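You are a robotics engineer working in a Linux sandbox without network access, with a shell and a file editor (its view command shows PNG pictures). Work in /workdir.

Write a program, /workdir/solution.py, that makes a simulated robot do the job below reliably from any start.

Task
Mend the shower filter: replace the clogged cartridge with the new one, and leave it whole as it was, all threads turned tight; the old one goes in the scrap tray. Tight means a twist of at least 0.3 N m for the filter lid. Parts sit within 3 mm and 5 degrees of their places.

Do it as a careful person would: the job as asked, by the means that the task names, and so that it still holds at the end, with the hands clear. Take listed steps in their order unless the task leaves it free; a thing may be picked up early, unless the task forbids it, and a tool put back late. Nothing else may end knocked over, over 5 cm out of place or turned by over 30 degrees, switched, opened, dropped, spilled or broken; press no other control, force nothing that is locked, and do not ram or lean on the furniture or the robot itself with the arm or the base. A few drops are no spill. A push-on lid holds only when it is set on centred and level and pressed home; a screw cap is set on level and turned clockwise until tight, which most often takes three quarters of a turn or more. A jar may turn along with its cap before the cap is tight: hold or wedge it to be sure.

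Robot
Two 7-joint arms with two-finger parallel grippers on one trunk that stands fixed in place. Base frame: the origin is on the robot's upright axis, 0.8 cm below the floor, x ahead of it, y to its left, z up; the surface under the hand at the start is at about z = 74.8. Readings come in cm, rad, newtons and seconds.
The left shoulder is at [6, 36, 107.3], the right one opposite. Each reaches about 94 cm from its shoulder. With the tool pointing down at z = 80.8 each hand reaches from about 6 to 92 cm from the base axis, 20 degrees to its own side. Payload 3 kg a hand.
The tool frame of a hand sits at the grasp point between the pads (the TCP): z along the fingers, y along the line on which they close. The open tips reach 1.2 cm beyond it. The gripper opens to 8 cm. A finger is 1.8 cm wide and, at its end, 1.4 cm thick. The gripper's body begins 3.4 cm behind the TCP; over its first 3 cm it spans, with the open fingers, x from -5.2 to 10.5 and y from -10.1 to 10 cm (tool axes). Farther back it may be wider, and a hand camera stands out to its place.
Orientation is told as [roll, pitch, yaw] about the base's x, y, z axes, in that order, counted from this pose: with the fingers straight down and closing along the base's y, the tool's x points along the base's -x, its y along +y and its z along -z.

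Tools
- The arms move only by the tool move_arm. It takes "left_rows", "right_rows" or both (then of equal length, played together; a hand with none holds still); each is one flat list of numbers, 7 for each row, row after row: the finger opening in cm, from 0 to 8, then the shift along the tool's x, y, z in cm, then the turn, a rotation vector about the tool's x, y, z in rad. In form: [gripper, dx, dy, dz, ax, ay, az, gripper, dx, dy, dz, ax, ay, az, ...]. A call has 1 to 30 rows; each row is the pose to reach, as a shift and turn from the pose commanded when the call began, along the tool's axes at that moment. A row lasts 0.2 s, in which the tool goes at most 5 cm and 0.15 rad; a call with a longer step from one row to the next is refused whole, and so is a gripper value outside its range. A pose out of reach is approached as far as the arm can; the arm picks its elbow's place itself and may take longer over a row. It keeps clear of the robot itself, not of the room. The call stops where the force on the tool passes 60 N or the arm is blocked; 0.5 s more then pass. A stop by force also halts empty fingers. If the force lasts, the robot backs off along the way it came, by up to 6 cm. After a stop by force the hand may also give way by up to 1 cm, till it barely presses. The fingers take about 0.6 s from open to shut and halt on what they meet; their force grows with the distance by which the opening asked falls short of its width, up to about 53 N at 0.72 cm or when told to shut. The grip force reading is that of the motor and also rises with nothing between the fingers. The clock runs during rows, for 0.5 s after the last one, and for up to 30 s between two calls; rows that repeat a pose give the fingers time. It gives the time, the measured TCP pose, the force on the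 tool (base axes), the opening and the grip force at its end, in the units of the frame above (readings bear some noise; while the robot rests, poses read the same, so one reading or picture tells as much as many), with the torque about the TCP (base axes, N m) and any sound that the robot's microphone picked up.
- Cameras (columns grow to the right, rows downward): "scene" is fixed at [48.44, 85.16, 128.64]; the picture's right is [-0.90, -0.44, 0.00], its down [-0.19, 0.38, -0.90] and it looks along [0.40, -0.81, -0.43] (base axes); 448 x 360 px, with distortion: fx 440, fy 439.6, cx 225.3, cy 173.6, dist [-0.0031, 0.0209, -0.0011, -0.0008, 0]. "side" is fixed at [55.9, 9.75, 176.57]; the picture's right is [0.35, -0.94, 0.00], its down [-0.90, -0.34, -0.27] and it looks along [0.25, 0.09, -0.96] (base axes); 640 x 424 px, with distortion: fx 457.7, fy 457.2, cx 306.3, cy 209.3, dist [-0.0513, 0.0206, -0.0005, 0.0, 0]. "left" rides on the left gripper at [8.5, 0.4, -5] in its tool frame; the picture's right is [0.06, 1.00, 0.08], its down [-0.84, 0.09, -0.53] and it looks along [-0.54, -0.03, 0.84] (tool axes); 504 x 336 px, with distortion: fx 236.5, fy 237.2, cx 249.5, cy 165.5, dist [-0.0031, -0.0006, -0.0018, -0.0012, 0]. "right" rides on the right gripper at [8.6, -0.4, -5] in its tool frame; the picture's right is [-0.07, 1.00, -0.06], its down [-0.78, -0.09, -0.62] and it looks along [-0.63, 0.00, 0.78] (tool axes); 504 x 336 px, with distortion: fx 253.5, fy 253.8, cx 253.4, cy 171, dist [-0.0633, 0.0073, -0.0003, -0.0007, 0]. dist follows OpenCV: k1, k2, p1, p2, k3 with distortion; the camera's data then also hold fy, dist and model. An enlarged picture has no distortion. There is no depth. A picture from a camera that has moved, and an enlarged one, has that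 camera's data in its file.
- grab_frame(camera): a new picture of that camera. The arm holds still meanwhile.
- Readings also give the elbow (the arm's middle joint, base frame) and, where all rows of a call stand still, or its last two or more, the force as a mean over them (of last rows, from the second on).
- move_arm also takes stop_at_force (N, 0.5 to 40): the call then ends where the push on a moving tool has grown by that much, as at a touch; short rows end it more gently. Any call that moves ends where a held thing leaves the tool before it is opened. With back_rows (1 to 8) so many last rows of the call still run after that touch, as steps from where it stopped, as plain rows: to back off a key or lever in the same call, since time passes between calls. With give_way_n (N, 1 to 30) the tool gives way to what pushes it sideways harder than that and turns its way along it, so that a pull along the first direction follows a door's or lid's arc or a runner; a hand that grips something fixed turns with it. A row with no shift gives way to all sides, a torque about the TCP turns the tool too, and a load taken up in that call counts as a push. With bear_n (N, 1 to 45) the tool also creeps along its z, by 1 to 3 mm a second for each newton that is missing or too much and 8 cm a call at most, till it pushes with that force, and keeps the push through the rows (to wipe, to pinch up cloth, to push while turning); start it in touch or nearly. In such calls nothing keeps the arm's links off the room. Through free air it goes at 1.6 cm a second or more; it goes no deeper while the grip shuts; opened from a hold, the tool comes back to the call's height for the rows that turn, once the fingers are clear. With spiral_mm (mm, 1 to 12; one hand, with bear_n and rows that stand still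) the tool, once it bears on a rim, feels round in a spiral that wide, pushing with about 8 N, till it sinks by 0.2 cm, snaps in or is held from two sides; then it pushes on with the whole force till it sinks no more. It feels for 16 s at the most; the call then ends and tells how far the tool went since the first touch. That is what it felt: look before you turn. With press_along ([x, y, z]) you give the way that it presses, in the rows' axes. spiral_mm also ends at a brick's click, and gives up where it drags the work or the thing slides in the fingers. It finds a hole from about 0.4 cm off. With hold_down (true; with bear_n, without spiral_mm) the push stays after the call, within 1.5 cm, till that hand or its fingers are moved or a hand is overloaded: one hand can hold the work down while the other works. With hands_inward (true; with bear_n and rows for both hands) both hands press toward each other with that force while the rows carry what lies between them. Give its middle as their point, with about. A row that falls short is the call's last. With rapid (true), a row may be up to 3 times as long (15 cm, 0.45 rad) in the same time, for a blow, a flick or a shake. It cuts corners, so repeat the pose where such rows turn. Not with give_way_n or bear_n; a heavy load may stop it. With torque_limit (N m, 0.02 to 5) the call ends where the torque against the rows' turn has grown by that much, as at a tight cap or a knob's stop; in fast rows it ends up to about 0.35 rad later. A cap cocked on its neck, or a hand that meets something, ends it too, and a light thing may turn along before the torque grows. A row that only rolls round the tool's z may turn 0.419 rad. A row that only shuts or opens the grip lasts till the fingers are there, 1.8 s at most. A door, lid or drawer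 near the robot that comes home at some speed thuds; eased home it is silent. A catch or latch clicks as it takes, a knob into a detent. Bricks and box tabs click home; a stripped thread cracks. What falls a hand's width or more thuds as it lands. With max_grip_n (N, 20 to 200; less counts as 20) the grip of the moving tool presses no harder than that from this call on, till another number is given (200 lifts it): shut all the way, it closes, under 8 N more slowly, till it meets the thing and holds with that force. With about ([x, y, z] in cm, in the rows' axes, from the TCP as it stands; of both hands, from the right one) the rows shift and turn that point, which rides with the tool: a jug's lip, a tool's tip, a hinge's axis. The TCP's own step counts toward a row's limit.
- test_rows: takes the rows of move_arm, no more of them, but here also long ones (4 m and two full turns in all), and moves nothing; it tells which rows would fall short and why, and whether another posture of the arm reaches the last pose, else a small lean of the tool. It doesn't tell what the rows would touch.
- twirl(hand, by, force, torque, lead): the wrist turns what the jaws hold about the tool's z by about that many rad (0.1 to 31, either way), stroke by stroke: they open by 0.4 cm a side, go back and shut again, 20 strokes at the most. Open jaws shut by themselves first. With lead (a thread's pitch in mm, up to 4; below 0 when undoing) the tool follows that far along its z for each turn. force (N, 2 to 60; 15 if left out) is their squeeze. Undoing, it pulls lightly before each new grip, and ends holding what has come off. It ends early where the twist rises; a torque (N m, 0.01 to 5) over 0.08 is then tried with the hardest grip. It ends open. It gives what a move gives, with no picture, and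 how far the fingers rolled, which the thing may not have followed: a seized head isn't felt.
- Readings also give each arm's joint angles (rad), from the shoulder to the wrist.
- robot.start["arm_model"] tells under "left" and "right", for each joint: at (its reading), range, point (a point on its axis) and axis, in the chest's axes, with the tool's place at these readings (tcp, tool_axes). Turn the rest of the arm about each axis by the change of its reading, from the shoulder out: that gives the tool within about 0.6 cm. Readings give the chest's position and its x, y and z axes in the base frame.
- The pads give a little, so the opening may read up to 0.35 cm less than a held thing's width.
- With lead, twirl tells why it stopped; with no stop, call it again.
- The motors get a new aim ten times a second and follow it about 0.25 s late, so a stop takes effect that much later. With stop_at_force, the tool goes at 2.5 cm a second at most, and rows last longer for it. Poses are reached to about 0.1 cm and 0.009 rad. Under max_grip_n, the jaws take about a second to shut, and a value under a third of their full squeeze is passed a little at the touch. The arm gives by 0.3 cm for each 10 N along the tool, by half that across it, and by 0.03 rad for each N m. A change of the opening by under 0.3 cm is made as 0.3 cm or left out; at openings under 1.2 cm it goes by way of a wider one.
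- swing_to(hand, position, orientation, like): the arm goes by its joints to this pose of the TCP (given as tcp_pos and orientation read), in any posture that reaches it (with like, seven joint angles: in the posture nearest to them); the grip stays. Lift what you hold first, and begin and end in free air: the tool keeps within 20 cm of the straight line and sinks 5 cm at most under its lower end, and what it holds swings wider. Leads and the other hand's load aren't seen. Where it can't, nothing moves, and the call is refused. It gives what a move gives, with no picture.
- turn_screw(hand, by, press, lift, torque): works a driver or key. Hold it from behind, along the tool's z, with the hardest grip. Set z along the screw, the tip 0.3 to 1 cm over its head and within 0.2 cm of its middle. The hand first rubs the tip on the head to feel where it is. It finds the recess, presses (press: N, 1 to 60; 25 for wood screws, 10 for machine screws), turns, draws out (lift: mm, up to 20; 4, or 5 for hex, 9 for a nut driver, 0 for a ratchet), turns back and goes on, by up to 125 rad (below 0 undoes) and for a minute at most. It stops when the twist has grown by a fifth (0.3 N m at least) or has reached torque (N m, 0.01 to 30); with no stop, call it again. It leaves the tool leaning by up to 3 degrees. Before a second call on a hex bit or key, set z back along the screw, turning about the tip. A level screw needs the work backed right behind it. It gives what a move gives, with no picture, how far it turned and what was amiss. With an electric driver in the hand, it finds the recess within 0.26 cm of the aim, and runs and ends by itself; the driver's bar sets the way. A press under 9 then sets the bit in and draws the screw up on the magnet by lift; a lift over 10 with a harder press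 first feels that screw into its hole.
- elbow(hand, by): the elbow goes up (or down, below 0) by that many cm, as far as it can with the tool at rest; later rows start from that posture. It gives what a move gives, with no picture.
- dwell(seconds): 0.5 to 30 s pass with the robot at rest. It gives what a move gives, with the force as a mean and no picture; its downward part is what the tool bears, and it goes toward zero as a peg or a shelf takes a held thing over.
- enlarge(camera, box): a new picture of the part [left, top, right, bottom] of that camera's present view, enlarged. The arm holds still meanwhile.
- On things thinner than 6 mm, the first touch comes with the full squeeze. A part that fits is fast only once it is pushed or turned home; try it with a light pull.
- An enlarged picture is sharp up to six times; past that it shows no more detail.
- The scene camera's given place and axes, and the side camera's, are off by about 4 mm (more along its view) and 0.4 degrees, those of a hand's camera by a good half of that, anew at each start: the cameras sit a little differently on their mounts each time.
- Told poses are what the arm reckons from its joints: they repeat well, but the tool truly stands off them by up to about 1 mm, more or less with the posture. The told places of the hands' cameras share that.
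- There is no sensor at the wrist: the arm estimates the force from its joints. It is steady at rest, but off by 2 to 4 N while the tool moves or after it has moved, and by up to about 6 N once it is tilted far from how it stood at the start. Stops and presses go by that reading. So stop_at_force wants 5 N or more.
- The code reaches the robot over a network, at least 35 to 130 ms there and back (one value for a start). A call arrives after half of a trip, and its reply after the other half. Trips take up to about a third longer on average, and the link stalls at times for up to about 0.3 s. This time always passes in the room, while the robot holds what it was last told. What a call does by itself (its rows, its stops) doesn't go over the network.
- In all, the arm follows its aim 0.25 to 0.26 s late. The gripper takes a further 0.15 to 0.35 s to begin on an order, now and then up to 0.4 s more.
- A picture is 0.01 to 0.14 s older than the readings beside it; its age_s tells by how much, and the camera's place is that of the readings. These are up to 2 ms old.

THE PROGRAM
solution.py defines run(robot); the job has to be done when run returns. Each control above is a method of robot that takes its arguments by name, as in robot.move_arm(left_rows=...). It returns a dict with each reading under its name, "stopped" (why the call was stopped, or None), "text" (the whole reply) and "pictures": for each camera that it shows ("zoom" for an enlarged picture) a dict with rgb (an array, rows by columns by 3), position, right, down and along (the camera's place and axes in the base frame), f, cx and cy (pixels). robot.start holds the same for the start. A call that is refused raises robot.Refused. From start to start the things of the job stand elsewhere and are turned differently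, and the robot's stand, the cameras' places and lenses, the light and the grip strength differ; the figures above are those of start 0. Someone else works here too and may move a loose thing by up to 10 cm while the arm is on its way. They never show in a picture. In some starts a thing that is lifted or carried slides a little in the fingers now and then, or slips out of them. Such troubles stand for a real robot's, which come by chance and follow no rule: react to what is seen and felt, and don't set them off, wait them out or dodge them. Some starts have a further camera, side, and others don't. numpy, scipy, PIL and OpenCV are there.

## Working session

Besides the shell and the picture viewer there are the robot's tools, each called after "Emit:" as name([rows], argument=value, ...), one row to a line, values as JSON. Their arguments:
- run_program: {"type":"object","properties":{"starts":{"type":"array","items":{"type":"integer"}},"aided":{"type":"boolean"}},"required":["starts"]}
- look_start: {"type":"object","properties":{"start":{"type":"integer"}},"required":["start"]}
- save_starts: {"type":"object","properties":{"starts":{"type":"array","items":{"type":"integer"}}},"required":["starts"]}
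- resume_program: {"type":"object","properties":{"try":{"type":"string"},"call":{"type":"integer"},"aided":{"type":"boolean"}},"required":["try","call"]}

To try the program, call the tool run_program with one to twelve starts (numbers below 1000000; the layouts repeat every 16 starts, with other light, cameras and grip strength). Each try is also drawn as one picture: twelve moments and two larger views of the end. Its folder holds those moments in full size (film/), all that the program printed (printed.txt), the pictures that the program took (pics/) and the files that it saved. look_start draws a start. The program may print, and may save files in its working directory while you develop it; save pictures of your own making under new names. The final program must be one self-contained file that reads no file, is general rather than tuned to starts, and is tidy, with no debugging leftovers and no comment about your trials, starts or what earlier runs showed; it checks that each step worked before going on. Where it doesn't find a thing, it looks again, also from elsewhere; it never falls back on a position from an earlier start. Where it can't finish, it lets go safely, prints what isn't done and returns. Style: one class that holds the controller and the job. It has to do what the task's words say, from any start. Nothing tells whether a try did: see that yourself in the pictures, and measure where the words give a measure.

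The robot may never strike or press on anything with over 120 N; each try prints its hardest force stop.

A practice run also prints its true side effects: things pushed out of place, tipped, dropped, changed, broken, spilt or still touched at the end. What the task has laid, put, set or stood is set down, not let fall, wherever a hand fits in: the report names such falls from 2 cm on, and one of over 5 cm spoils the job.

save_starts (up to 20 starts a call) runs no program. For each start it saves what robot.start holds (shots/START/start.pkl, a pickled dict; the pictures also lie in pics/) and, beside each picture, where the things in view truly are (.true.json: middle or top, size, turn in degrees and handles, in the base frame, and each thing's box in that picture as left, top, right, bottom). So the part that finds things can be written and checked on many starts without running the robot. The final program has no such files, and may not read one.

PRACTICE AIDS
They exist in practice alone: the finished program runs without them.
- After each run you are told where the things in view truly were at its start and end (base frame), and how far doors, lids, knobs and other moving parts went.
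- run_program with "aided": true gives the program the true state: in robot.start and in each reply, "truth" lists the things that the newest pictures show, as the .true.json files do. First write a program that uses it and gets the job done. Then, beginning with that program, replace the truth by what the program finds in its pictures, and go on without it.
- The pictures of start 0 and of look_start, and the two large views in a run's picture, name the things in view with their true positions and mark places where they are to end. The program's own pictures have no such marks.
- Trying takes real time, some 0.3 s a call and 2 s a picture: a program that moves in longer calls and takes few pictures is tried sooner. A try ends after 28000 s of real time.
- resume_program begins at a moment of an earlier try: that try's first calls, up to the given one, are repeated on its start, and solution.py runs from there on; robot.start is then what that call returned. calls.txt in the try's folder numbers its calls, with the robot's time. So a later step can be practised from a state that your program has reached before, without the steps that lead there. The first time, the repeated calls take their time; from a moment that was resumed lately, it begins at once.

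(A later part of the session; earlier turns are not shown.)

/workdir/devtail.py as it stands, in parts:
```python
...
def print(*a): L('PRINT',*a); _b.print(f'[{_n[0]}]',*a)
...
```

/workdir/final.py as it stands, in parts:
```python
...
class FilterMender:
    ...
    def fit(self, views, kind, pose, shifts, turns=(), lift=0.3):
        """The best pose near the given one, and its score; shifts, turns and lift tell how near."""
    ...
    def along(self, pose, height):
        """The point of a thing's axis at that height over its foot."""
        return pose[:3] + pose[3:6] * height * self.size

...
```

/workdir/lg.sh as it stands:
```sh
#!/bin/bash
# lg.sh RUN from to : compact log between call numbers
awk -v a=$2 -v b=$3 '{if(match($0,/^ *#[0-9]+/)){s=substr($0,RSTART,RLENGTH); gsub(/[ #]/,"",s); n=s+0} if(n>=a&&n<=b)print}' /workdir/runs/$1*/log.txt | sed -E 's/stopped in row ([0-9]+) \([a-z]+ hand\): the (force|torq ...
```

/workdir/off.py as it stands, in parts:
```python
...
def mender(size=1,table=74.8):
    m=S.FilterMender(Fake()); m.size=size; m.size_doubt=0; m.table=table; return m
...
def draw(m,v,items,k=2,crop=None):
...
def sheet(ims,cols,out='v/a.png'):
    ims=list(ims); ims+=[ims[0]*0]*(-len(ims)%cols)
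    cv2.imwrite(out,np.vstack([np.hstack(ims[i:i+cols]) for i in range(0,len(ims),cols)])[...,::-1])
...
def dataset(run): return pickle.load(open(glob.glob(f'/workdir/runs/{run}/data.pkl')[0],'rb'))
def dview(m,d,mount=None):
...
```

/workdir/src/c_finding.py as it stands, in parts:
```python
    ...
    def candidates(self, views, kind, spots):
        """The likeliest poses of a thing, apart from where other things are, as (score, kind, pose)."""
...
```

```bash
cd /workdir && grep -n "= stock\|= fit_resting f\|> take \|> hold\|PRINT" runs/076_start100009/log.txt | head -9 | cut -c1-230; ./lg.sh 076_start100009 33 45 130 | head -24; grep "cand . lid" runs/076_start100009/log.txt | head -7 | cut -c1-130; python3 - <<'E'
from off import *
D=dataset('076_start100009'); print([(d['n'],d['truth']['filter lid']['tilt'],d['truth']['filter lid']['centre']) for d in D[:1]+D[-1:]], [d['n'] for d in D[:30]])
E
```

```text
52:= stock filter {'filter': '[65.30 -0.74 74.49 0.00 0.00 1.00 0.98 0.00]'} [83.70 -25.70] {'new cartridge': ([65.4, -0.5, 78.8], 0), 'filter lid': ([65.1, -0.4, 83.9], 4), 'filter housing': ([65.5, -0.5, 77.2], 0), 'shower filte
55:  > hold_housing
56:   > take filter [68.30 0.00]
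62:    = fit_resting filter ([65.81 -0.81 73.37 0.00 0.00 1.00 0.98 0.08],0.45) truth@28 [65.5, -0.5] foot 73.3 tilt 0 yaw -93.0 | part@28 foot 80.8 yaw 157.0
66:    = fit_resting filter ([66.07 -0.45 73.37 0.00 0.00 1.00 0.98 0.67],0.26) truth@31 [65.6, -0.5] foot 73.3 tilt 0 yaw -93.0 | part@31 foot 80.8 yaw 157.0
79:PRINT Setback: the filter is not to be seen in the hand.
85: PRINT While setting down: the filter is not to be seen in the hand.
230:PRINT Setback: the lid is not to be seen.
372:PRINT Setback: the lid is not to be seen.
#33 t988.9 r n3 [66.05 -0.5 83.37] [-0.002 -0.298 0.539] F [-0.7 -2.2 3.9] tw 0.01 o 5.94 
> lift
#34 t990.0 r n3 [65.98 -0.53 85.98] [-0.002 -0.298 0.538] F [0.3 -1.3 -1.4] tw -0.03 o 5.94 
#35 pic right
= fit filter ([65.88 -0.72 76.23 -0.00 0.00 1.00 0.98 0.97],0.19) truth@35 [65.5 -0.5] foot 73.3 tilt 0 yaw -93.0 | part@35 foot 8
= fit filter ([65.58 -0.89 76.45 0.12 0.07 0.99 0.98 0.59],0.26) truth@35 [65.5 -0.5] foot 73.3 tilt 0 yaw -93.0 | part@35 foot 83
> set_down [68.30 0.00] 73.32
#36 t991.4 r n3 [67.6 -0.29 86.07] [-0.002 -0.431 0.544] F [-1.7 0.7 2.5] tw -0.06 o 5.94 
#37 pic right
= fit filter ([68.33 0.10 76.51 UP 0.98 0.64],0.18) truth@37 [65.5 -0.5] foot 73.3 tilt 0 yaw -93.0 | part@37 foot 83.5 yaw 151.0
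= fit filter ([68.38 0.12 76.53 -0.01 -0.00 1.00 0.98 0.63],0.19) truth@37 [65.5 -0.5] foot 73.3 tilt 0 yaw -93.0 | part@37 foot 8
PRINT Setback: the filter is not to be seen in the hand.
> let_go
#38 t992.8 r n3 [67.62 -0.3 86.07] [-0.002 -0.431 0.543] F [-1.4 -0.6 1.2] tw -0.02 o 5.94 
#39 pic right
= fit filter ([68.31 0.07 76.57 UP 0.98 0.58],0.19) truth@39 [65.5 -0.5] foot 73.3 tilt 0 yaw -93.0 | part@39 foot 83.5 yaw 151.0
= fit filter ([68.35 0.07 76.55 -0.00 0.00 1.00 0.98 0.59],0.19) truth@39 [65.5 -0.5] foot 73.3 tilt 0 yaw -93.0 | part@39 foot 83
PRINT While setting down: the filter is not to be seen in the hand.
#40 t994.2 r n3 [67.63 -0.3 86.08] [-0.002 -0.431 0.543] F [-1.4 -0.5 1.1] tw -0.02 o 5.94 
#41 t995.3 r n22 [67.66 -0.28 85.94] [-0.002 -0.431 0.543] F [0.7 -0.1 1.2] tw 0.04 o 5.94 STOP3 force
#42 t996.6 r n24 [67.66 -0.31 85.93] [-0.002 -0.431 0.543] F [0.8 -1.5 3.5] tw 0.05 o 5.94 STOP4 force
#43 t998.1 r n3 [67.66 -0.31 85.93] [-0.002 -0.431 0.543] F [0.9 -1.6 2.7] tw 0.06 o 7.95 
#44 t1001.5 r n14 [61.88 -31.04 104.2] [0.007 0.0 0.0] F [0.0 1.8 0.5] tw -0.01 o 7.95 
> take_stock
  cand 1 lid 0.66 [52.5 -0.4 76.8] 84| 0.36 [68.8  2.8 75.9] 147| 0.33 [81.3  0.4 76.3] 90|
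  cand 1 lid 0.37 [81.4 -0.8 76.3] 90| 0.36 [81.9 -0.4 77.5] 90| 0.30 [68.6 -4.4 75.9] 147|
  cand 2 lid 0.11 [68.9 -0.  83.3] 38| 0.10 [67.5 -1.2 84.5] 39| 0.08 [65.6  0.4 83. ] 34|
  cand 2 lid 0.26 [82.2 -0.5 76.4] 90| 0.21 [64.9  0.1 84.3] 14| 0.19 [82.8  0.4 76. ] 146|
  cand 2 lid 0.18 [68.4  0.1 75.9] 146| 0.13 [65.4 -0.4 87.3] 17| 0.11 [68.  -0.3 76.3] 90|
  cand 2 lid 0.17 [68.4 -1.3 76. ] 147| 0.14 [65.1 -1.4 87.3] 18| 0.13 [68.1 -1.3 76.3] 90|
  cand 1 lid 0.28 [ 50.9 -36.   75.9] 147| 0.27 [ 50.1 -38.3  76. ] 146| 0.25 [ 50.7 -38.   77.2] 147|
[(4, 4, [65.1, -0.4, 83.9]), (477, 90, [80.3, 0.2, 77.4])] [4, 5, 8, 10, 13, 15, 18, 20, 23, 25, 28, 31, 35, 37, 39, 47, 48, 51, 53, 55, 57, 60, 62, 65, 67, 70, 72, 76, 77, 80]
```

```bash
cd /workdir && cat > t4.py <<'E'
from off import *
np.set_printoptions(precision=2,suppress=True,linewidth=200)
D=dataset('076_start100009'); m=mender(0.98,73.32); m.tray=np.array([83.7,-25.7]); m.body='loaded'; m.things={'loaded':np.r_[65.5,-.4,73.3,0,0,1,.98,0]}
near=[d for d in D if d['n']>46 and np.linalg.norm(d['tool'][:2]-[78,0])<6 and d['tool'][2]<97]; ims=[]
for a,b in list(zip(near[::2],near[1::2]))[:4]:
    v=[dview(m,a),dview(m,b)]; c=np.array(a['truth']['filter lid']['centre'])
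    ax=lambda h:np.r_[np.cos(h),np.sin(h),0]
    p,s=max((m.fit(v,'lid',np.r_[c-2.84*ax(h),ax(h),.98,0],np.diag([.3,.3,.1]),[.1*S.UP]) for h in np.arange(0,6.28,.26)),key=S.SECOND)
    sp=c[:2]+1+np.array(list(S.product(np.arange(-4,4.1,.5),repeat=2))); f=max(m.candidates(v,'lid',sp),key=S.FIRST)
    print(a['n'],a['hand'],c,m.along(p,2.9),p[3:6],'%.2f'%s,np.array([m.fit([x],'lid',p,.15*np.eye(3))[1] for x in v]),'| %.2f'%f[0],m.along(f[2],2.9),f[2][3:6])
    if not ims: ims=[draw(m,x,[('lid',p)],3,330) for x in v]
sheet(ims,2)
E
python3 t4.py
```

```text
60 right [80.3  0.2 77.4] [80.26 -0.14 77.4 ] [-0.99  0.15  0.  ] 0.39 [0.38 0.41] | 0.35 [80.22 -0.14 77.45] [-0.99  0.15  0.  ]
127 left [80.3  0.2 77.4] [80.26 -0.13 77.37] [-0.99  0.15  0.  ] 0.39 [0.4 0.4] | 0.36 [64.71 -0.92 83.97] [-0.03 -0.05  1.  ]
204 left [80.3  0.2 77.4] [80.27 -0.11 77.44] [-0.99  0.14  0.  ] 0.41 [0.41 0.42] | 0.37 [80.24 -0.11 77.48] [-0.99  0.14  0.  ]
248 right [80.3  0.2 77.4] [80.29 -0.16 77.25] [-0.99  0.15  0.  ] 0.38 [0.38 0.39] | 0.34 [64.85 -0.83 81.79] [-0.09  0.2   0.98]
```

View /workdir/v/a.png

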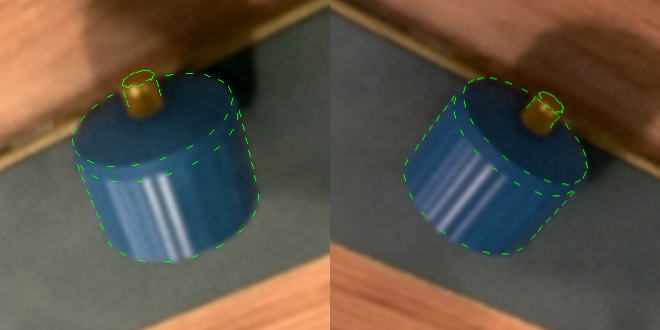

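```bash
cd /workdir && ls && diff <(cat src_073/*.py) <(cat src/*.py) | head -60; cat build.sh; cat hook_c.py; cat t4.py
```

```text
__pycache__
build.sh
cand.py
cast.py
clings.py
devtail.py
e1.py
e10.py
e11.py
e12.py
e13.py
e14.py
e15.py
e16.py
e17.py
e18.py
e19.py
e2.py
e20.py
e21.py
e3.py
e4.py
e5.py
e6.py
e7.py
e8.py
e9.py
ed.py
exp_head.py
final.py
flanks.pkl
hook_209.py
hook_7322.py
hook_c.py
hook_cling.py
hook_drop.py
hook_peel.py
hook_show.py
hook_unw.py
hook_work.py
joint1.py
joint2.py
lf.sh
lg.sh
lib.py
mc.py
mk.sh
mont.py
mounts1.pkl
mounts2.pkl
off.py
oracle.py
ortho.py
pairs.py
pc.py
pics
pp.sh
pv.py
pz.py
replay.py
runs
sb.sh
shots
show.py
slip.py
sm.sh
solution.py
src
src_023
src_040
src_055
src_056
src_060
src_070
src_073
start0
sz.py
sz2.py
sz3.py
sz4.py
sz5.py
sz6.py
sz7.pkl
sz7.py
t1.py
t10.py
t11.py
t2.py
t29.py
t3.py
t4.py
t5.py
t6.py
t7.py
t7322.py
t8.py
t9.py
tints.pkl
tintstat.py
tl.py
v
vis.py
why.sh
427,431c427,435
<         pose, score = self.fit_resting([self.look(hand)], kind, self.things[kind], doubt, slant_cost=0.22)
<         if score < (LIKELY if doubt == CLOSE else SURE):
<             raise RuntimeError(f'the {NAMES[kind]} is not where it was')
<         self.things[kind] = pose
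<         return pose
---
>         views, checks = [self.look(hand)], [(kind, LIKELY if doubt == CLOSE else SURE)]
>         if kind == 'filter' and self.things[kind][7] > THREAD / 2:  # a loose lid may sit cocked
>             checks.append(('flank', CLEAR))
>         for shape, least in checks:
>             pose, score = self.fit_resting(views, shape, self.things[kind], doubt, slant_cost=0.22)
>             if score >= least:
>                 self.things[kind] = pose
>                 return pose
>         raise RuntimeError(f'the {NAMES[kind]} is not where it was')
873c877
<         for _ in range(4):
---
>         for aside in (14, 22, 28, 18):  # a neighbour may bar the grip that stands it up
878c882
<             self.set_aside((self.bench - 3, 0 if stood else 14 * SIDE[hand]))
---
>             self.set_aside((self.bench - 3, 0 if stood else aside * SIDE[hand]))
#!/bin/bash
cd /workdir; cat src/*.py > final.py
if [ "$1" = final ]; then cp final.py solution.py; else cat final.py devtail.py $1 > solution.py; fi
python3 -m py_compile solution.py && wc -l final.py
def _hook(m):
    m.table=73.32; m.size=0.98; m.size_doubt=0; m.home=np.array([82.8,-11.7]); m.bench=82.8-14.5; m.tray=np.array([83.7,-25.7]); m.body='filter'
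    m.mounts={'right':np.zeros((2,3)),'left':np.zeros((2,3))}
    a=m.attempt
    m.attempt=lambda step: True if m.stage<3 else a(step)
from off import *
np.set_printoptions(precision=2,suppress=True,linewidth=200)
D=dataset('076_start100009'); m=mender(0.98,73.32); m.tray=np.array([83.7,-25.7]); m.body='loaded'; m.things={'loaded':np.r_[65.5,-.4,73.3,0,0,1,.98,0]}
near=[d for d in D if d['n']>46 and np.linalg.norm(d['tool'][:2]-[78,0])<6 and d['tool'][2]<97]; ims=[]
for a,b in list(zip(near[::2],near[1::2]))[:4]:
    v=[dview(m,a),dview(m,b)]; c=np.array(a['truth']['filter lid']['centre'])
    ax=lambda h:np.r_[np.cos(h),np.sin(h),0]
    p,s=max((m.fit(v,'lid',np.r_[c-2.84*ax(h),ax(h),.98,0],np.diag([.3,.3,.1]),[.1*S.UP]) for h in np.arange(0,6.28,.26)),key=S.SECOND)
    sp=c[:2]+1+np.array(list(S.product(np.arange(-4,4.1,.5),repeat=2))); f=max(m.candidates(v,'lid',sp),key=S.FIRST)
    print(a['n'],a['hand'],c,m.along(p,2.9),p[3:6],'%.2f'%s,np.array([m.fit([x],'lid',p,.15*np.eye(3))[1] for x in v]),'| %.2f'%f[0],m.along(f[2],2.9),f[2][3:6])
    if not ims: ims=[draw(m,x,[('lid',p)],3,330) for x in v]
sheet(ims,2)
```

```bash
cd /workdir && ./build.sh final && md5sum solution.py && cat src/a_head.py src/c_finding.py
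```

```text
1241 final.py
d49ac6eb8498bf519051d2030e4afb4d  solution.py
"""Mends a shower filter: lid off, old cartridge into the tray, new one in, lid on tight.

Lengths are in cm, angles in rad. A thing's pose is [foot (3), axis (3), size, lift], where lift
tells how far a lid or cartridge on the housing stands above its seat. A tool's pose is
[TCP (3), yaw, bank, lean]; with a lean above zero the fingers point along the yaw.
"""
from contextlib import suppress
from itertools import product
from operator import itemgetter
from types import SimpleNamespace

import cv2
import numpy as np
from scipy.linalg import null_space
from scipy.spatial.transform import Rotation

UP = np.array([0.0, 0.0, 1.0])
QUARTER = np.pi / 2
FIRST, SECOND = itemgetter(0), itemgetter(1)

# The robot.
SIDE = {'right': -1, 'left': 1}
SHOULDER = np.array([6.0, 36.0, 107.3])
WRIST, REACH = 21.5, 77.0  # from the TCP back to the wrist, and from there to the shoulder
ROLL = 2.4  # how far the wrist rolls either way from the middle of its range
OPEN, TIP, PAD_GIVE = 8.0, 1.2, 0.03
HAND_OUTLINE = np.array([
    *product([-0.9, 0.9], [-4.7, 4.7], [TIP]),  # fingertips
    *product([0], [-6, 6], [-1.5]),  # knuckles
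    *product([-2.4, 0, 2.4], np.linspace(-10, 10, 9), [-3.4, -8]),  # palm
    *product([-5.2], [-3, 0, 3], [-4.6, -8]),  # back of the hand
    *product([6.6, 10.6], [-2.2, 2.2], [-3.4, -6.6]),  # camera
    *product([-4.5, 4.5], [-4, 0, 4], [-12, -16, -20, -24])])  # wrist
MOUNT_DOUBT = np.array([[0.25], [0.005]])  # how far a camera may be shifted and turned on its hand
ARM_GIVE = 0.04  # for each newton
ARM_DOUBT = 0.06  # how far a hand may be from where its arm reckons
REST = (62, 31, 0)  # x, y and yaw of the left hand; the right one mirrors it
VANTAGES = [(59, 17, 0), (58, 42, 0.3), (70, 16, -0.4), (48, 24, 0.5)]

# The room. Heights count from the table, whose own height is felt.
TABLE = 74.8
BOARD, TRAY_FLOOR, TRAY_RIM, TRAY_RADIUS = 1.2, 1.6, 4.4, 8.0
PROPPED = [(0, TRAY_FLOOR), (0.33, 3.0), (0.55, 3.0), (0, TRAY_RIM)]  # slope and level of what has fallen on the tray
TALLEST, TRAVEL_HEIGHT, SURVEY_HEIGHT = 15.0, 22.0, 31.0
CLEARANCE = 1.6  # under a load
SEARCH_X, SEARCH_Y = (48, 97), (-66, 72)

# The filter at size 1. The housing goes by four names, after what it carries.
STATES = ['filter', 'clogged', 'housing', 'loaded', 'filter']
NAMES = {'lid': 'lid', 'old': 'old cartridge', 'new': 'new cartridge', 'filter': 'filter',
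         'clogged': 'housing', 'housing': 'housing', 'loaded': 'housing'}
CARRIES = {'filter': 'lid', 'clogged': 'old', 'loaded': 'new'}
SEAT = {'lid': 6.9, 'old': 0.85, 'new': 0.85}
ENTERED = {'lid': (1.13, 2.0), 'new': (7.0, 7.4)}  # lifts under which a part is past the rim, and stays put
LIFTS = {'filter': [1], 'clogged': range(1, 8), 'loaded': range(1, 8)}  # where the part may stick
RIM, BODY_WIDTH = 8.1, 5.75
THREAD, LEAD = 1.0, 0.048  # the lid's whole travel, and its travel for each radian
BLUE, BROWN, PALE, PLAIN = range(4)

# A shape has walls (radius, from, to, tint, view), rings (radius, height, view of the near half,
# and of the far one if it ever shows) and faces (radius, height, tint, view).
BELOW, ANY, ABOVE = -1, 0, 1  # from where a feature is in view
LID = ([(3.05, 0, 4.0, BLUE, ANY), (0.59, 4.7, 5.8, PLAIN, ABOVE)],
       [(3.05, 0, ANY, BELOW), (2.7, 0, BELOW, BELOW), (2.97, 3.63, ABOVE), (2.92, 4.25, ANY, ABOVE),
        (0.54, 5.83, ABOVE, ABOVE)],
       [(2.2, 4.4, BLUE, ABOVE), (1.0, 0, BLUE, BELOW)])
BODY = ([(2.92, 0.2, 6.9, PALE, ANY)], [(2.91, 0.2, ANY, BELOW)], [(1.5, 0, PALE, BELOW)])
NECK = ([], [(2.91, 6.9, ANY), (2.42, RIM, ABOVE)], [])
MOUTH = ([], [(2.91, 6.9, ANY), (2.42, RIM, ABOVE, ABOVE)], [(1.4, RIM, PLAIN, ABOVE)])
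OLD_HEAD, NEW_HEAD = (([(2.25, 8.8, 9.4, cap, ANY), (2.16, 7.3, 8.8, pleats, ANY)],
                       [(2.25, 8.8, ANY), (2.08, 9.6, ANY, ABOVE), (0.61, 9.6, ABOVE, ABOVE)],
                       [(1.4, 9.6, cap, ABOVE)]) for cap, pleats in ((PLAIN, BROWN), (BLUE, PALE)))
OLD_FOOT, NEW_FOOT = (([(2.25, 0.2, 0.8, cap, ANY), (2.16, 0.8, 7.3, pleats, ANY)],
                       [(2.14, 0.8, ANY), (2.24, 0.18, ANY, BELOW), (0.61, 0, BELOW, BELOW)],
                       [(1.4, 0, cap, BELOW)]) for cap, pleats in ((PLAIN, BROWN), (BLUE, PALE)))
KINDS = {name: SimpleNamespace(fixed=fixed, lifted=lifted, radius=radius, height=height, grip=grip, wall=wall)
         for name, fixed, lifted, radius, height, grip, wall in [
             ('lid', [LID], [], 3.03, 5.8, 3.1, 4.2),
             ('old', [OLD_FOOT, OLD_HEAD], [], 2.25, 9.6, 8.0, 9.4),
             ('new', [NEW_FOOT, NEW_HEAD], [], 2.25, 9.6, 8.0, 9.4),
             ('filter', [BODY], [LID], 3.03, 12.8, 10.1, 11.1),
             ('clogged', [BODY, NECK], [OLD_HEAD], 2.9, 10.45, 7.4, RIM),
             ('loaded', [BODY, NECK], [NEW_HEAD], 2.9, 10.45, 7.4, RIM),
             ('housing', [BODY, MOUTH], [], 2.9, RIM, 6.6, 6.9),
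             ('flank', [BODY, NECK], [], 2.9, RIM, 6.6, 6.9)]}  # what shows of it under a load

# How well a place is known.
CLOSE, ABOUT, ROUGH = 0.35, 0.6, 0.9

# Matching scores, forces (N) and twists (N m).
FAINT, LIKELY, SURE, CLEAR = 0.14, 0.19, 0.27, 0.33
ENOUGH = {'lid': CLEAR, 'old': 0.22, 'new': 0.22}  # to take a thing as found, where that is not SURE
TOUCH, DRAG, STRAIN, PUSH, PRESS = 7, 12, 15, 24, 45
SNUG, TIGHT = 0.5, 0.7
LEANS = [0.3, 0.42, 0.54, 0.15, 0]  # of a grip from above; pads in line with a part's ribs may catch on them
ASIDES = 0.16 * np.array([(0, 0), (-1, 0), (1, 0), (0, 1), (0, -1), (0, 0)])  # where a part is tried on the rim
SWING = 0.45  # half a stroke of the twisting hand while the other one holds the housing
STROKES, ATTEMPTS = 42, 12


class FilterMender:
    """The controller and the job. A step that goes wrong raises RuntimeError and is tried again."""

    def __init__(self, robot):
        self.robot = robot
        self.reading = robot.start
        self.jaws = dict.fromkeys(SIDE, OPEN)
        self.mounts = {}  # the shift and turn of each hand's camera from what is told
        self.random = np.random.default_rng(0)
        self.samples = {kind: self.sample(kind) for kind in KINDS}
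        self.table = TABLE
        self.size, self.size_doubt = 0.96, 0.04
        self.stage = 0  # index into STATES of what the housing was when this step began
        self.body = 'filter'  # what it is now
        self.things = {}  # poses of what is neither held nor in the tray
        self.bare = []  # places where the table itself has been felt
        self.load = None
        self.tray = self.home = self.bench = None

    # ---------------------------------------------------------------- finding things

    def guesses(self, kind, spots):
        """Batches of poses in which a thing may have come to rest with its middle over these spots."""
        shape, headings = KINDS[kind], np.arange(24) * np.pi / 12

        def batch(places, level, axis, height):
            foot = (self.table + level) * UP + (height * UP - axis * shape.height / 2) * self.size
            return np.pad(places, ((0, 0), (0, 6))) + np.r_[foot, axis, self.size, 0]

        for level in (0, BOARD):
            yield batch(spots, level, UP, shape.height / 2)
        for heading in headings[:12] if kind in ('old', 'new') else headings:
            yield from (batch(spots, BOARD / 3, *posture) for posture in self.postures(kind, heading)[1:])
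        by_tray = [] if self.tray is None else spots[np.linalg.norm(spots - self.tray, axis=1) < TRAY_RADIUS + 2]
        for heading, (slope, level) in product(headings, PROPPED if len(by_tray) else []):
            axis = Rotation.from_euler('ZY', [heading, -slope]).apply([1, 0, 0])
            yield batch(by_tray, level, axis, shape.radius)
        if kind in SEAT and self.body != 'filter':
            perch = self.along(self.things[self.body], KINDS[self.body].height - 1)
            poses = np.r_[perch, UP, self.size, 0] + self.random.normal(size=(3000, 8)) * [1, 1, 1, 0.25, 0.25, 0, 0, 0]
            poses[:, 3:6] /= np.linalg.norm(poses[:, 3:6], axis=1, keepdims=True)
            yield poses

    def candidates(self, views, kind, spots):
        """The likeliest poses of a thing, apart from where other things are, as (score, kind, pose)."""
        batches = list(self.guesses(kind, np.array(list(spots), float)))
        batches += [batches[0] + lift * np.eye(8)[7] for lift in LIFTS.get(kind, ())]
        poses = np.vstack(batches)
        scores = np.concatenate([self.score(views, kind, batch, False) for batch in batches])
        scores[poses[:, 5] < 1] *= 0.8
        middles = poses[:, :3] + poses[:, 3:6] * KINDS[kind].height / 2 * self.size
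        low = middles[:, 2] < self.table + RIM
        for other, pose in self.things.items():
            for height in np.linspace(2, KINDS[other].height - 2, 4):
                scores[low & (np.hypot(*(middles - self.along(pose, height)).T[:2]) < 3.5)] = -1
        for _ in range(6):
            best = np.argmax(scores)
            pose, score = self.fit_resting(views, kind, poses[best], 0.6)
            odds = (1 if self.upright(pose) else 0.9) * (1 if low[best] and kind != 'housing' else 0.8)
            yield score * odds, kind, pose
            alike = poses[:, 3:6] @ poses[best, 3:6] > 0.7
            scores[alike & (np.linalg.norm(middles - middles[best], axis=1) < 2.5)] = -1

    def inspect(self, place, kinds):
        """The kind and pose that agree best with views of a place from two sides, after their score."""
        views = [self.overlook(place, side) for side in (-1, 1)]
        spots = place + np.array(list(product(np.arange(-4, 4.1, 0.5), repeat=2)))
        score, kind, pose = max((found for kind in kinds for found in self.candidates(views, kind, spots)), key=FIRST)
        if kind in CARRIES and self.fit_resting(views, CARRIES[kind], pose, 0.6)[1] > score:
            score = 0  # the part on its own
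        return score, kind, pose

    def find(self, kinds, surveys):
        """Finds one thing that is of one of these kinds and notes its pose; gives the kind."""
        seen, visited, best = [], [], (0, None, None)
        for view, kind in product(surveys, kinds):
            seen += self.candidates([view], kind, product(range(*SEARCH_X), view.place[1] + np.arange(-32, 33)))
        for score, kind, pose in sorted(seen, key=FIRST, reverse=True):
            if score < FAINT or best[0] > CLEAR or len(visited) == 4:
                break
            place = self.along(pose, KINDS[kind].height / 2)[:2]
            if all(np.linalg.norm(place - other) > 3 for other in visited):
                visited.append(place)
                best = max(best, self.inspect(place, kinds), key=FIRST)
        score, kind, pose = best
        if score < ENOUGH.get(kind, SURE):
            return None
        self.things[kind] = pose
        return kind

    def find_tray(self, views):
        """Finds the red tray, and makes sure of it from close by."""
        for view in views:
            rough = self.red_box(view)
            close = None if rough is None else self.red_box(self.overlook(rough))
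            if close is not None:
                self.tray = close
                return 'tray'
        return None

    def red_box(self, view):
        """The middle of a red patch of the tray's size that lies wholly in the picture."""
        cell = 0.25
        x, y = np.meshgrid(np.arange(*SEARCH_X, cell), np.arange(*SEARCH_Y, cell))
        level = np.full_like(x, self.table + (BOARD + TRAY_RIM) / 2)
        ray = ((np.dstack([x, y, level]) - view.place) @ view.matrix.T).astype(np.float32)
        plan = cv2.remap(view.rgb, ray[..., :2] / np.maximum(ray[..., 2:], 0.5), None, cv2.INTER_LINEAR)
        redness = (plan[..., 0] - plan[..., 1]) / (plan[..., 0] + plan[..., 1] + 10)
        seen = cv2.erode(plan.any(2).astype(np.uint8), np.ones((5, 5))) > 0
        for gap, excess in product((1, 25), (0.15, 0.2, 0.11, 0.26)):  # something may lie across it
            red = (redness > np.median(redness[seen]) + excess).astype(np.uint8)
            red = cv2.morphologyEx(red, cv2.MORPH_OPEN, np.ones((5, 5)))
            red = cv2.morphologyEx(red, cv2.MORPH_CLOSE, np.ones((gap, gap)))
            for patch in cv2.findContours(red, cv2.RETR_EXTERNAL, cv2.CHAIN_APPROX_NONE)[0]:
                middle, sides, _ = cv2.minAreaRect(patch)
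                short, long = np.sort(sides) * cell
                whole = seen[patch[:, 0, 1], patch[:, 0, 0]].all()
                if whole and 7 < short < 15 and 11 < long < 19 and cv2.contourArea(patch) > 0.6 * np.prod(sides):
                    return np.array(middle) * cell + (SEARCH_X[0], SEARCH_Y[0])
        return None

    def take_stock(self):
        """Finds the housing, the loose parts and the tray, looking from elsewhere if need be."""
        surveys = []

        def seek(name, finder):
            for index, vantage in enumerate(VANTAGES):
                if index == len(surveys):
                    if index:
                        self.let_go()
                    for hand in SIDE:
                        self.rest(hand, vantage)
                    surveys.append([self.look(hand) for hand in SIDE])
                found = finder(surveys[index])
                if found:
                    return found
            raise RuntimeError(f'the {name} is not to be seen')

        self.things = {}
        states = STATES[self.stage:self.stage + 2] if self.mounts else ['filter']
        self.body = seek('housing', lambda views: self.find(states, views))
        if self.body != 'filter':
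            seek('lid', lambda views: self.find(['lid'], views))
        if self.stage <= 2 and self.body != 'loaded':
            seek('new cartridge', lambda views: self.find(['new'], views))
        if self.stage == 1 and self.body == 'housing':
            seek('old cartridge', lambda views: self.find(['old'], views))
        if self.stage <= 1:
            seek('tray', self.find_tray)

    def confirm(self, hand, kind, doubt=ABOUT):
        """Looks whether a thing is still about where it was, and notes its pose."""
        views, checks = [self.look(hand)], [(kind, LIKELY if doubt == CLOSE else SURE)]
        if kind == 'filter' and self.things[kind][7] > THREAD / 2:  # a loose lid may sit cocked
            checks.append(('flank', CLEAR))
        for shape, least in checks:
            pose, score = self.fit_resting(views, shape, self.things[kind], doubt, slant_cost=0.22)
            if score >= least:
                self.things[kind] = pose
                return pose
        raise RuntimeError(f'the {NAMES[kind]} is not where it was')

    def calibrate(self):
        """Works out how each camera truly sits, and the filter's size, from three views by each hand."""
        self.mounts, pose = {}, self.things['filter']
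        views, freedoms = [], []
        of_filter = np.diag([0.4, 0.4, 0.05, 0, 0, 0, 0.008, 0.2])[[0, 1, 2, 6, 7]]
        for (index, hand), (turn, lean) in product(enumerate(SIDE), [(-1.2, 0), (1.2, 0), (0.8, 0.7)]):
            yaw = self.mid_yaw(hand, pose) + SIDE[hand] * turn
            place = self.along(pose, 12) - 6 * np.r_[np.cos(yaw), np.sin(yaw), 0] if lean else self.along(pose, 16.3)
            self.travel(hand, np.r_[place, yaw, 0, lean])
            views.append(self.look(hand))
            axes, ways = self.axes(self.pose(hand)).T, np.zeros((2, 2, 3, 8))
            ways[index, 0, :, :3] = -axes
            ways[index, 1, :, :6] = np.c_[np.cross(pose[:3] - views[-1].place, axes), np.cross(UP, axes)]
            of_arm = SIDE[hand] * ARM_DOUBT * np.eye(8)[:2]
            freedoms.append(np.r_[(ways * MOUNT_DOUBT[..., None]).reshape(-1, 8), of_arm, of_filter])
        shares, _ = max((self.search(views, 'filter', pose, freedoms, effort=3) for _ in range(2)), key=SECOND)
        for view, ways in zip(views, freedoms):
            if self.fit([view], 'filter', pose + shares @ ways, 0.1 * np.eye(3))[1] < SURE:
                raise RuntimeError('the views of the filter do not agree')
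        self.mounts = dict(zip(SIDE, shares[:12].reshape(2, 2, 3) * MOUNT_DOUBT))
        self.things['filter'] = pose + shares[-5:] @ of_filter
        self.size = self.things['filter'][6]
```

```bash
cd /workdir && cat src/e_handling.py
```

```text
    # ---------------------------------------------------------------- taking and setting down

    def lowest(self, tool, outline, floor=0.2, skip=()):
        """The least height of the TCP at which these points of the tool clear the table and all things."""
        discs = [(self.tray, TRAY_RADIUS, self.table + TRAY_RIM)]
        for kind, pose in self.things.items():
            radius = KINDS[kind].radius * self.size
            for height in np.linspace(0, KINDS[kind].height + pose[7], 0 if kind in skip else 5):
                point = self.along(pose, height)
                discs.append((point[:2], radius, point[2] + radius * np.hypot(*pose[3:5])))
        points = outline @ self.axes(tool).T
        ground = np.full(len(points), self.table + floor)
        for middle, radius, top in discs:
            over = np.linalg.norm(points[:, :2] + tool[:2] - middle, axis=1) < radius + 1
            ground[over] = np.maximum(ground[over], top + 0.3)
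        return (ground - points[:, 2]).max()

    def crowding(self, tool, *skip):
        """How deep the hand would stick in things at that pose, other than those named."""
        return max(self.lowest(tool, HAND_OUTLINE, skip=skip) - tool[2], 0)

    def load_outline(self):
        """Both ends of the held thing in the tool's axes."""
        shape, pose = KINDS[self.load.kind], self.load.pose
        angles = np.arange(12) * np.pi / 6
        ring = np.c_[np.cos(angles), np.sin(angles)] @ null_space([pose[3:6]]).T * shape.radius * self.size
        return np.vstack([ring + self.along(pose, height) for height in (0, shape.wall)])

    @staticmethod
    def grip_height(kind, pose):
        """Where along a thing the fingers go; the palm would meet the rim of an upturned lid."""
        return 1.1 if pose[5] < -0.5 else KINDS[kind].grip

    def best_grip(self, kind, pose, goal):
        """The handiest way to take a thing, and whether that hand gets it to the goal."""
        place = self.along(pose, self.grip_height(kind, pose))
        options = []
        for hand in SIDE:
            middle = self.mid_yaw(hand, place)
            if self.upright(pose):
                wish = self.bearing(hand, place)
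                yaws, leans = self.yaws(hand, place, wish), sorted(LEANS) if kind == 'new' else LEANS
            else:  # the camera goes on the side of the thing's head, so that leaning back stands it up
                wish = self.unwrap(hand, place, np.arctan2(-pose[4], -pose[3]))
                yaws, leans = [np.clip(wish, middle - ROLL - 0.3, middle + ROLL + 0.3)], [0.45, 0.2, 0, -0.3, -0.6]
            for yaw, lean in product(yaws, leans):
                tool = np.r_[place, yaw, 0, lean]
                if self.reaches(hand, tool):
                    serves = self.reaches(hand, np.r_[goal, place[2], self.bearing(hand, goal), 0, lean])
                    cost = (5 * self.crowding(tool, kind) + 6 * abs(lean - leans[0]) - 0.02 * SIDE[hand] * place[1]
                            + (abs(yaw - wish) / 4 + 5 * (not serves) if self.upright(pose) else 8 * abs(yaw - wish)))
                    options.append(SimpleNamespace(cost=cost, hand=hand, tool=tool, pose=pose,
                                                   serves=serves and self.upright(pose)))
        if not options:
            raise RuntimeError(f'the {NAMES[kind]} is out of reach')
        return min(options, key=lambda option: option.cost)

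    def take(self, kind, goal):
        """Grips a loose thing and lifts it; gives the hand, and whether it can go on to the goal."""
        pose = self.things[kind]
        grip = self.best_grip(kind, pose, goal)
        flipped = np.r_[self.along(pose, KINDS[kind].wall), -pose[3:6], pose[6:]]
        if kind in ('old', 'new') and pose[5] < 0.5:  # a cartridge's two ends are alike
            grip = min(grip, self.best_grip(kind, flipped, goal), key=lambda option: option.cost)
        elif kind == 'lid' and abs(pose[5]) < 0.5:  # a lid's are told apart only from low down
            self.travel(grip.hand, self.raised(grip.tool, 6))
            views = [self.look(grip.hand)]
            pose, _ = max((self.fit_resting(views, kind, way, 0.5) for way in (pose, flipped)), key=SECOND)
            grip = self.best_grip(kind, pose, goal)
        self.things[kind] = grip.pose
        self.close_on(grip.hand, kind, grip.tool, self.grip_height(kind, grip.pose))
        opening = self.grip(grip.hand, 2 * KINDS[kind].radius)
        if self.size_doubt:
            self.size, self.size_doubt = (opening + PAD_GIVE) / (2 * KINDS[kind].radius), 0
        self.bear(grip.hand, kind, self.things.pop(kind))
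        self.lift()
        return grip.hand, grip.serves

    def close_on(self, hand, kind, tool, height):
        """Brings the open fingers round a thing at that height, looking at it on the way."""
        def aim():
            return np.r_[self.along(self.things[kind], height), tool[3:]]

        above = self.raised(aim(), 6)
        self.travel(hand, above)
        self.confirm(hand, kind)
        self.move(hand, self.raised(aim(), 4.5))
        if self.feel(hand, aim(), 0.5) and self.pose(hand)[2] > aim()[2] + 0.8:
            raise RuntimeError(f'the fingers met something over the {NAMES[kind]}')
        if self.upright(self.things[kind]):
            self.confirm(hand, kind, CLOSE)
        if np.linalg.norm((aim() - self.pose(hand))[:2]) > 0.3:
            self.move(hand, np.r_[aim()[:2], self.pose(hand)[2], tool[3:]])

    def bear(self, hand, kind, pose):
        """Notes that the hand has just shut on a thing that was at that pose."""
        tool = self.pose(hand)
        self.load = SimpleNamespace(hand=hand, kind=kind, width=self.reading[hand + '_opening'], source=tool,
                                    stood=self.upright(pose), pose=None, firm=True)
        self.note_load(pose)
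        self.load.pose[[1, 4]] = 0  # the jaws centre it

    def note_load(self, pose):
        tool = self.pose(self.load.hand)
        self.load.pose = np.r_[(pose[:3] - tool[:3]) @ self.axes(tool), pose[3:6] @ self.axes(tool), pose[6:]]

    def load_pose(self):
        tool, pose = self.pose(self.load.hand), self.load.pose
        return np.r_[tool[:3] + self.axes(tool) @ pose[:3], self.axes(tool) @ pose[3:6], pose[6:]]

    def watch_load(self):
        """Looks whether the load has slid in the fingers, and notes how it sits now."""
        load = self.load
        views, pose = [self.look(load.hand)], self.load_pose()
        ahead, across, down = self.axes(self.pose(load.hand)).T
        steady, steady_score = self.fit(views, load.kind, pose, [0.1 * ahead, 0.05 * across, 0.1 * down], lift=0.1)
        sway = 0.025 if load.stood and load.kind == 'lid' else 0.12  # a lid hangs too short to swing far
        slid, slid_score = self.fit(views, load.kind, pose - 0.6 * np.eye(8)[2],
                                    [0.3 * ahead, 0.05 * across, 0.8 * UP], [sway * across], lift=0.1)
        if load.stood and max(steady_score, slid_score) < LIKELY:
            raise RuntimeError(f'the {NAMES[load.kind]} is not to be seen in the hand')
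        self.note_load(slid if slid_score > steady_score + 0.04 else steady)
        if load.firm and -load.pose[:3] @ load.pose[3:6] > KINDS[load.kind].wall * self.size + 0.4:
            raise RuntimeError(f'the {NAMES[load.kind]} has slid to the fingertips')
        return views

    def lift(self):
        self.carry(self.pose(self.load.hand))
        return self.watch_load()

    def carry(self, goal):
        """Takes the load to just over a tool pose, no higher than the things on the way call for."""
        here = self.pose(self.load.hand)
        count = int(max(np.linalg.norm((goal - here)[:2]), np.abs(goal - here)[3:].sum() / 0.09)) + 2
        path = np.linspace(here, goal, count)
        if abs(goal[5] - here[5]) > 0.3:
            path[1:-1] = [self.within_reach(self.load.hand, tool) for tool in path[1:-1]]
        outline = np.vstack([HAND_OUTLINE, self.load_outline()])
        least = np.pad([self.lowest(tool, outline, BOARD) + CLEARANCE for tool in path], 2, 'edge')
        least = np.max([least[k:k + count] for k in range(5)], axis=0)
        path[:, 2] = np.minimum(np.maximum.accumulate(least), np.maximum.accumulate(least[::-1])[::-1])
        self.move(self.load.hand, *path, pace=1.5)

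    def stances(self, spot, level):
        """The tool poses that stand the load there (or lay it, if one turn of the hand won't do)."""
        load = self.load
        lean = np.arctan2(-load.pose[3], -load.pose[5])
        least, most, slack = (-1.0, 0.55, 0.45) if load.kind == 'lid' else (-QUARTER, QUARTER, 0.15)
        lean = np.clip(lean + QUARTER * (lean < least - slack), least, most)  # or the hand meets the table
        for yaw in self.yaws(load.hand, spot, self.pose(load.hand)[3] if load.stood else SIDE[load.hand] * QUARTER):
            tool = np.array([0, 0, 0, yaw, 0, lean])
            outline = self.load_outline() @ self.axes(tool).T
            tool[:3] = np.r_[spot - outline[:, :2].mean(0), level - outline[:, 2].min()]
            if self.reaches(load.hand, tool):
                yield tool

    def stance(self, spot, level):
        tool = min(self.stances(spot, level), key=self.crowding, default=None)
        if tool is None:
            raise RuntimeError(f'the place for the {NAMES[self.load.kind]} is out of reach')
        return tool

    def spots(self, near):
        """Places on the bare table before the board, the nearest first."""
        spots = np.array(list(product(self.bench + np.arange(-6, 3, 1.5), np.arange(-30, 31, 2))))
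        return spots[np.argsort(np.linalg.norm(spots - near, axis=1))]

    def is_free(self, spot):
        angles = np.arange(12) * np.pi / 6
        ring = np.c_[np.cos(angles), np.sin(angles), 0 * angles]
        return self.lowest(np.r_[spot, 0, 0, 0, 0], np.vstack([2 * ring, 5 * ring])) < self.table + 1

    def set_aside(self, near):
        """Sets the load down on the table, as near to that place as there is room."""
        for spot in filter(self.is_free, self.spots(near)):
            if any(self.crowding(tool) < 0.3 for tool in self.stances(spot, self.table)):
                return self.set_down(spot, self.table)
        raise RuntimeError(f'there is no room for the {NAMES[self.load.kind]}')

    def bring_over(self, spot, level):
        """Carries the load to just over that place; gives the tool pose at which it will touch down."""
        tool = self.stance(spot, level)
        self.carry(tool)
        return tool

    def set_down(self, spot, level):
        self.bring_over(spot, level)
        self.watch_load()
        tool, hand = self.bring_over(spot, level), self.load.hand
        if not self.feel(hand, self.raised(tool, -2.5)):
            raise RuntimeError(f'the {NAMES[self.load.kind]} does not touch down')
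        if self.pose(hand)[2] > tool[2] + 0.6:
            self.watch_load()
            if self.pose(hand)[2] + (self.load_outline() @ self.axes(self.pose(hand))[2]).min() > level + 0.8:
                raise RuntimeError(f'something is in the way under the {NAMES[self.load.kind]}')
        elif level == self.table:
            self.bare.append(spot)
        kind, pose = self.load.kind, self.load_pose()
        if self.load.stood and pose[5] > np.cos(0.5) and not self.upright(pose):  # from its edge it rocks flat
            self.release(kind, np.r_[spot, level, UP, pose[6:]], ROUGH)
        else:
            self.release(kind, pose)

    def release(self, kind, pose, doubt=CLOSE):
        """Lets go of what now rests at that pose, sees that it stays there, and rises."""
        hand = self.load.hand
        self.load, self.things[kind] = None, pose
        if self.upright(pose):
            self.open_jaws(hand, kind)
            self.confirm(hand, kind, doubt)
        else:
            self.open_jaws(hand)
        self.move(hand, self.raised(self.pose(hand), 6), pace=1.5)

    def open_jaws(self, hand, kind=None):
        """Opens from a grip, and works the pads loose if they cling; a thing of that kind is watched."""
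        self.ease(hand)
        width, tool = self.reading[hand + '_opening'], self.pose(hand)

        def dragged():
            pose, score = self.fit([self.look(hand)], kind, self.things[kind], np.diag([0.4, 0.4, 0.1]))
            aside = (pose[:3] - self.pose(hand)[:3]) @ self.axes(tool)[:, 1]
            return score > LIKELY and abs(aside) > (OPEN - width) / 2 - 0.25

        sink, turn, _, rock = np.diag([0, 0, -0.6, 0.15, 0, 0.14])[2:]
        wiggle = [sink, 2 * turn, -2 * turn, rock, -rock] if abs(tool[5]) < 0.4 else [turn, -turn]
        for way in (-1, 1) * 3:
            if self.set_jaws(hand, OPEN) > OPEN - 0.5 and not (kind and dragged()):
                return
            self.set_jaws(hand, min(width + 0.9, OPEN))
            self.follow(hand, tool + [*wiggle, way * turn], 0.4)
            self.set_jaws(hand, 0)
        self.set_jaws(hand, OPEN)

    def fetch(self, kind, goal):
        """Gets a thing upright into a hand that reaches the goal, by way of the table if need be."""
        for aside in (14, 22, 28, 18):  # a neighbour may bar the grip that stands it up
            hand, serves = self.take(kind, goal)
            if serves:
                return hand
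            stood = self.load.stood
            self.set_aside((self.bench - 3, 0 if stood else aside * SIDE[hand]))
            if not stood:
                self.take_stock()
            if kind not in self.things:
                break
        raise RuntimeError(f'the {NAMES[kind]} does not stay upright')

    def let_go(self):
        """After a setback: sets down what is still held, opens both hands and takes them clear."""
        load, self.load = self.load, None
        if load and self.set_jaws(load.hand, 0) > 0.5:
            self.load, load.firm, load.width = load, False, self.reading[load.hand + '_opening']
            try:
                if np.linalg.norm((self.pose(load.hand) - load.source)[:2]) > 1:
                    self.watch_load()
                    self.set_aside(self.pose(load.hand)[:2])
            except RuntimeError as setback:
                print(f'While setting down: {setback}.')
            self.load, tool = None, self.pose(load.hand)
            if self.jaws[load.hand] == 0 and self.set_jaws(load.hand, 0) > 0.5:
                self.feel(load.hand, self.raised(tool, self.table + TIP + 1 - tool[2]), 0.5)
        for hand in SIDE:
            if self.jaws[hand] != OPEN:
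                self.open_jaws(hand)
            try:
                self.rest(hand)
            except RuntimeError:
                self.unwind(hand)
```

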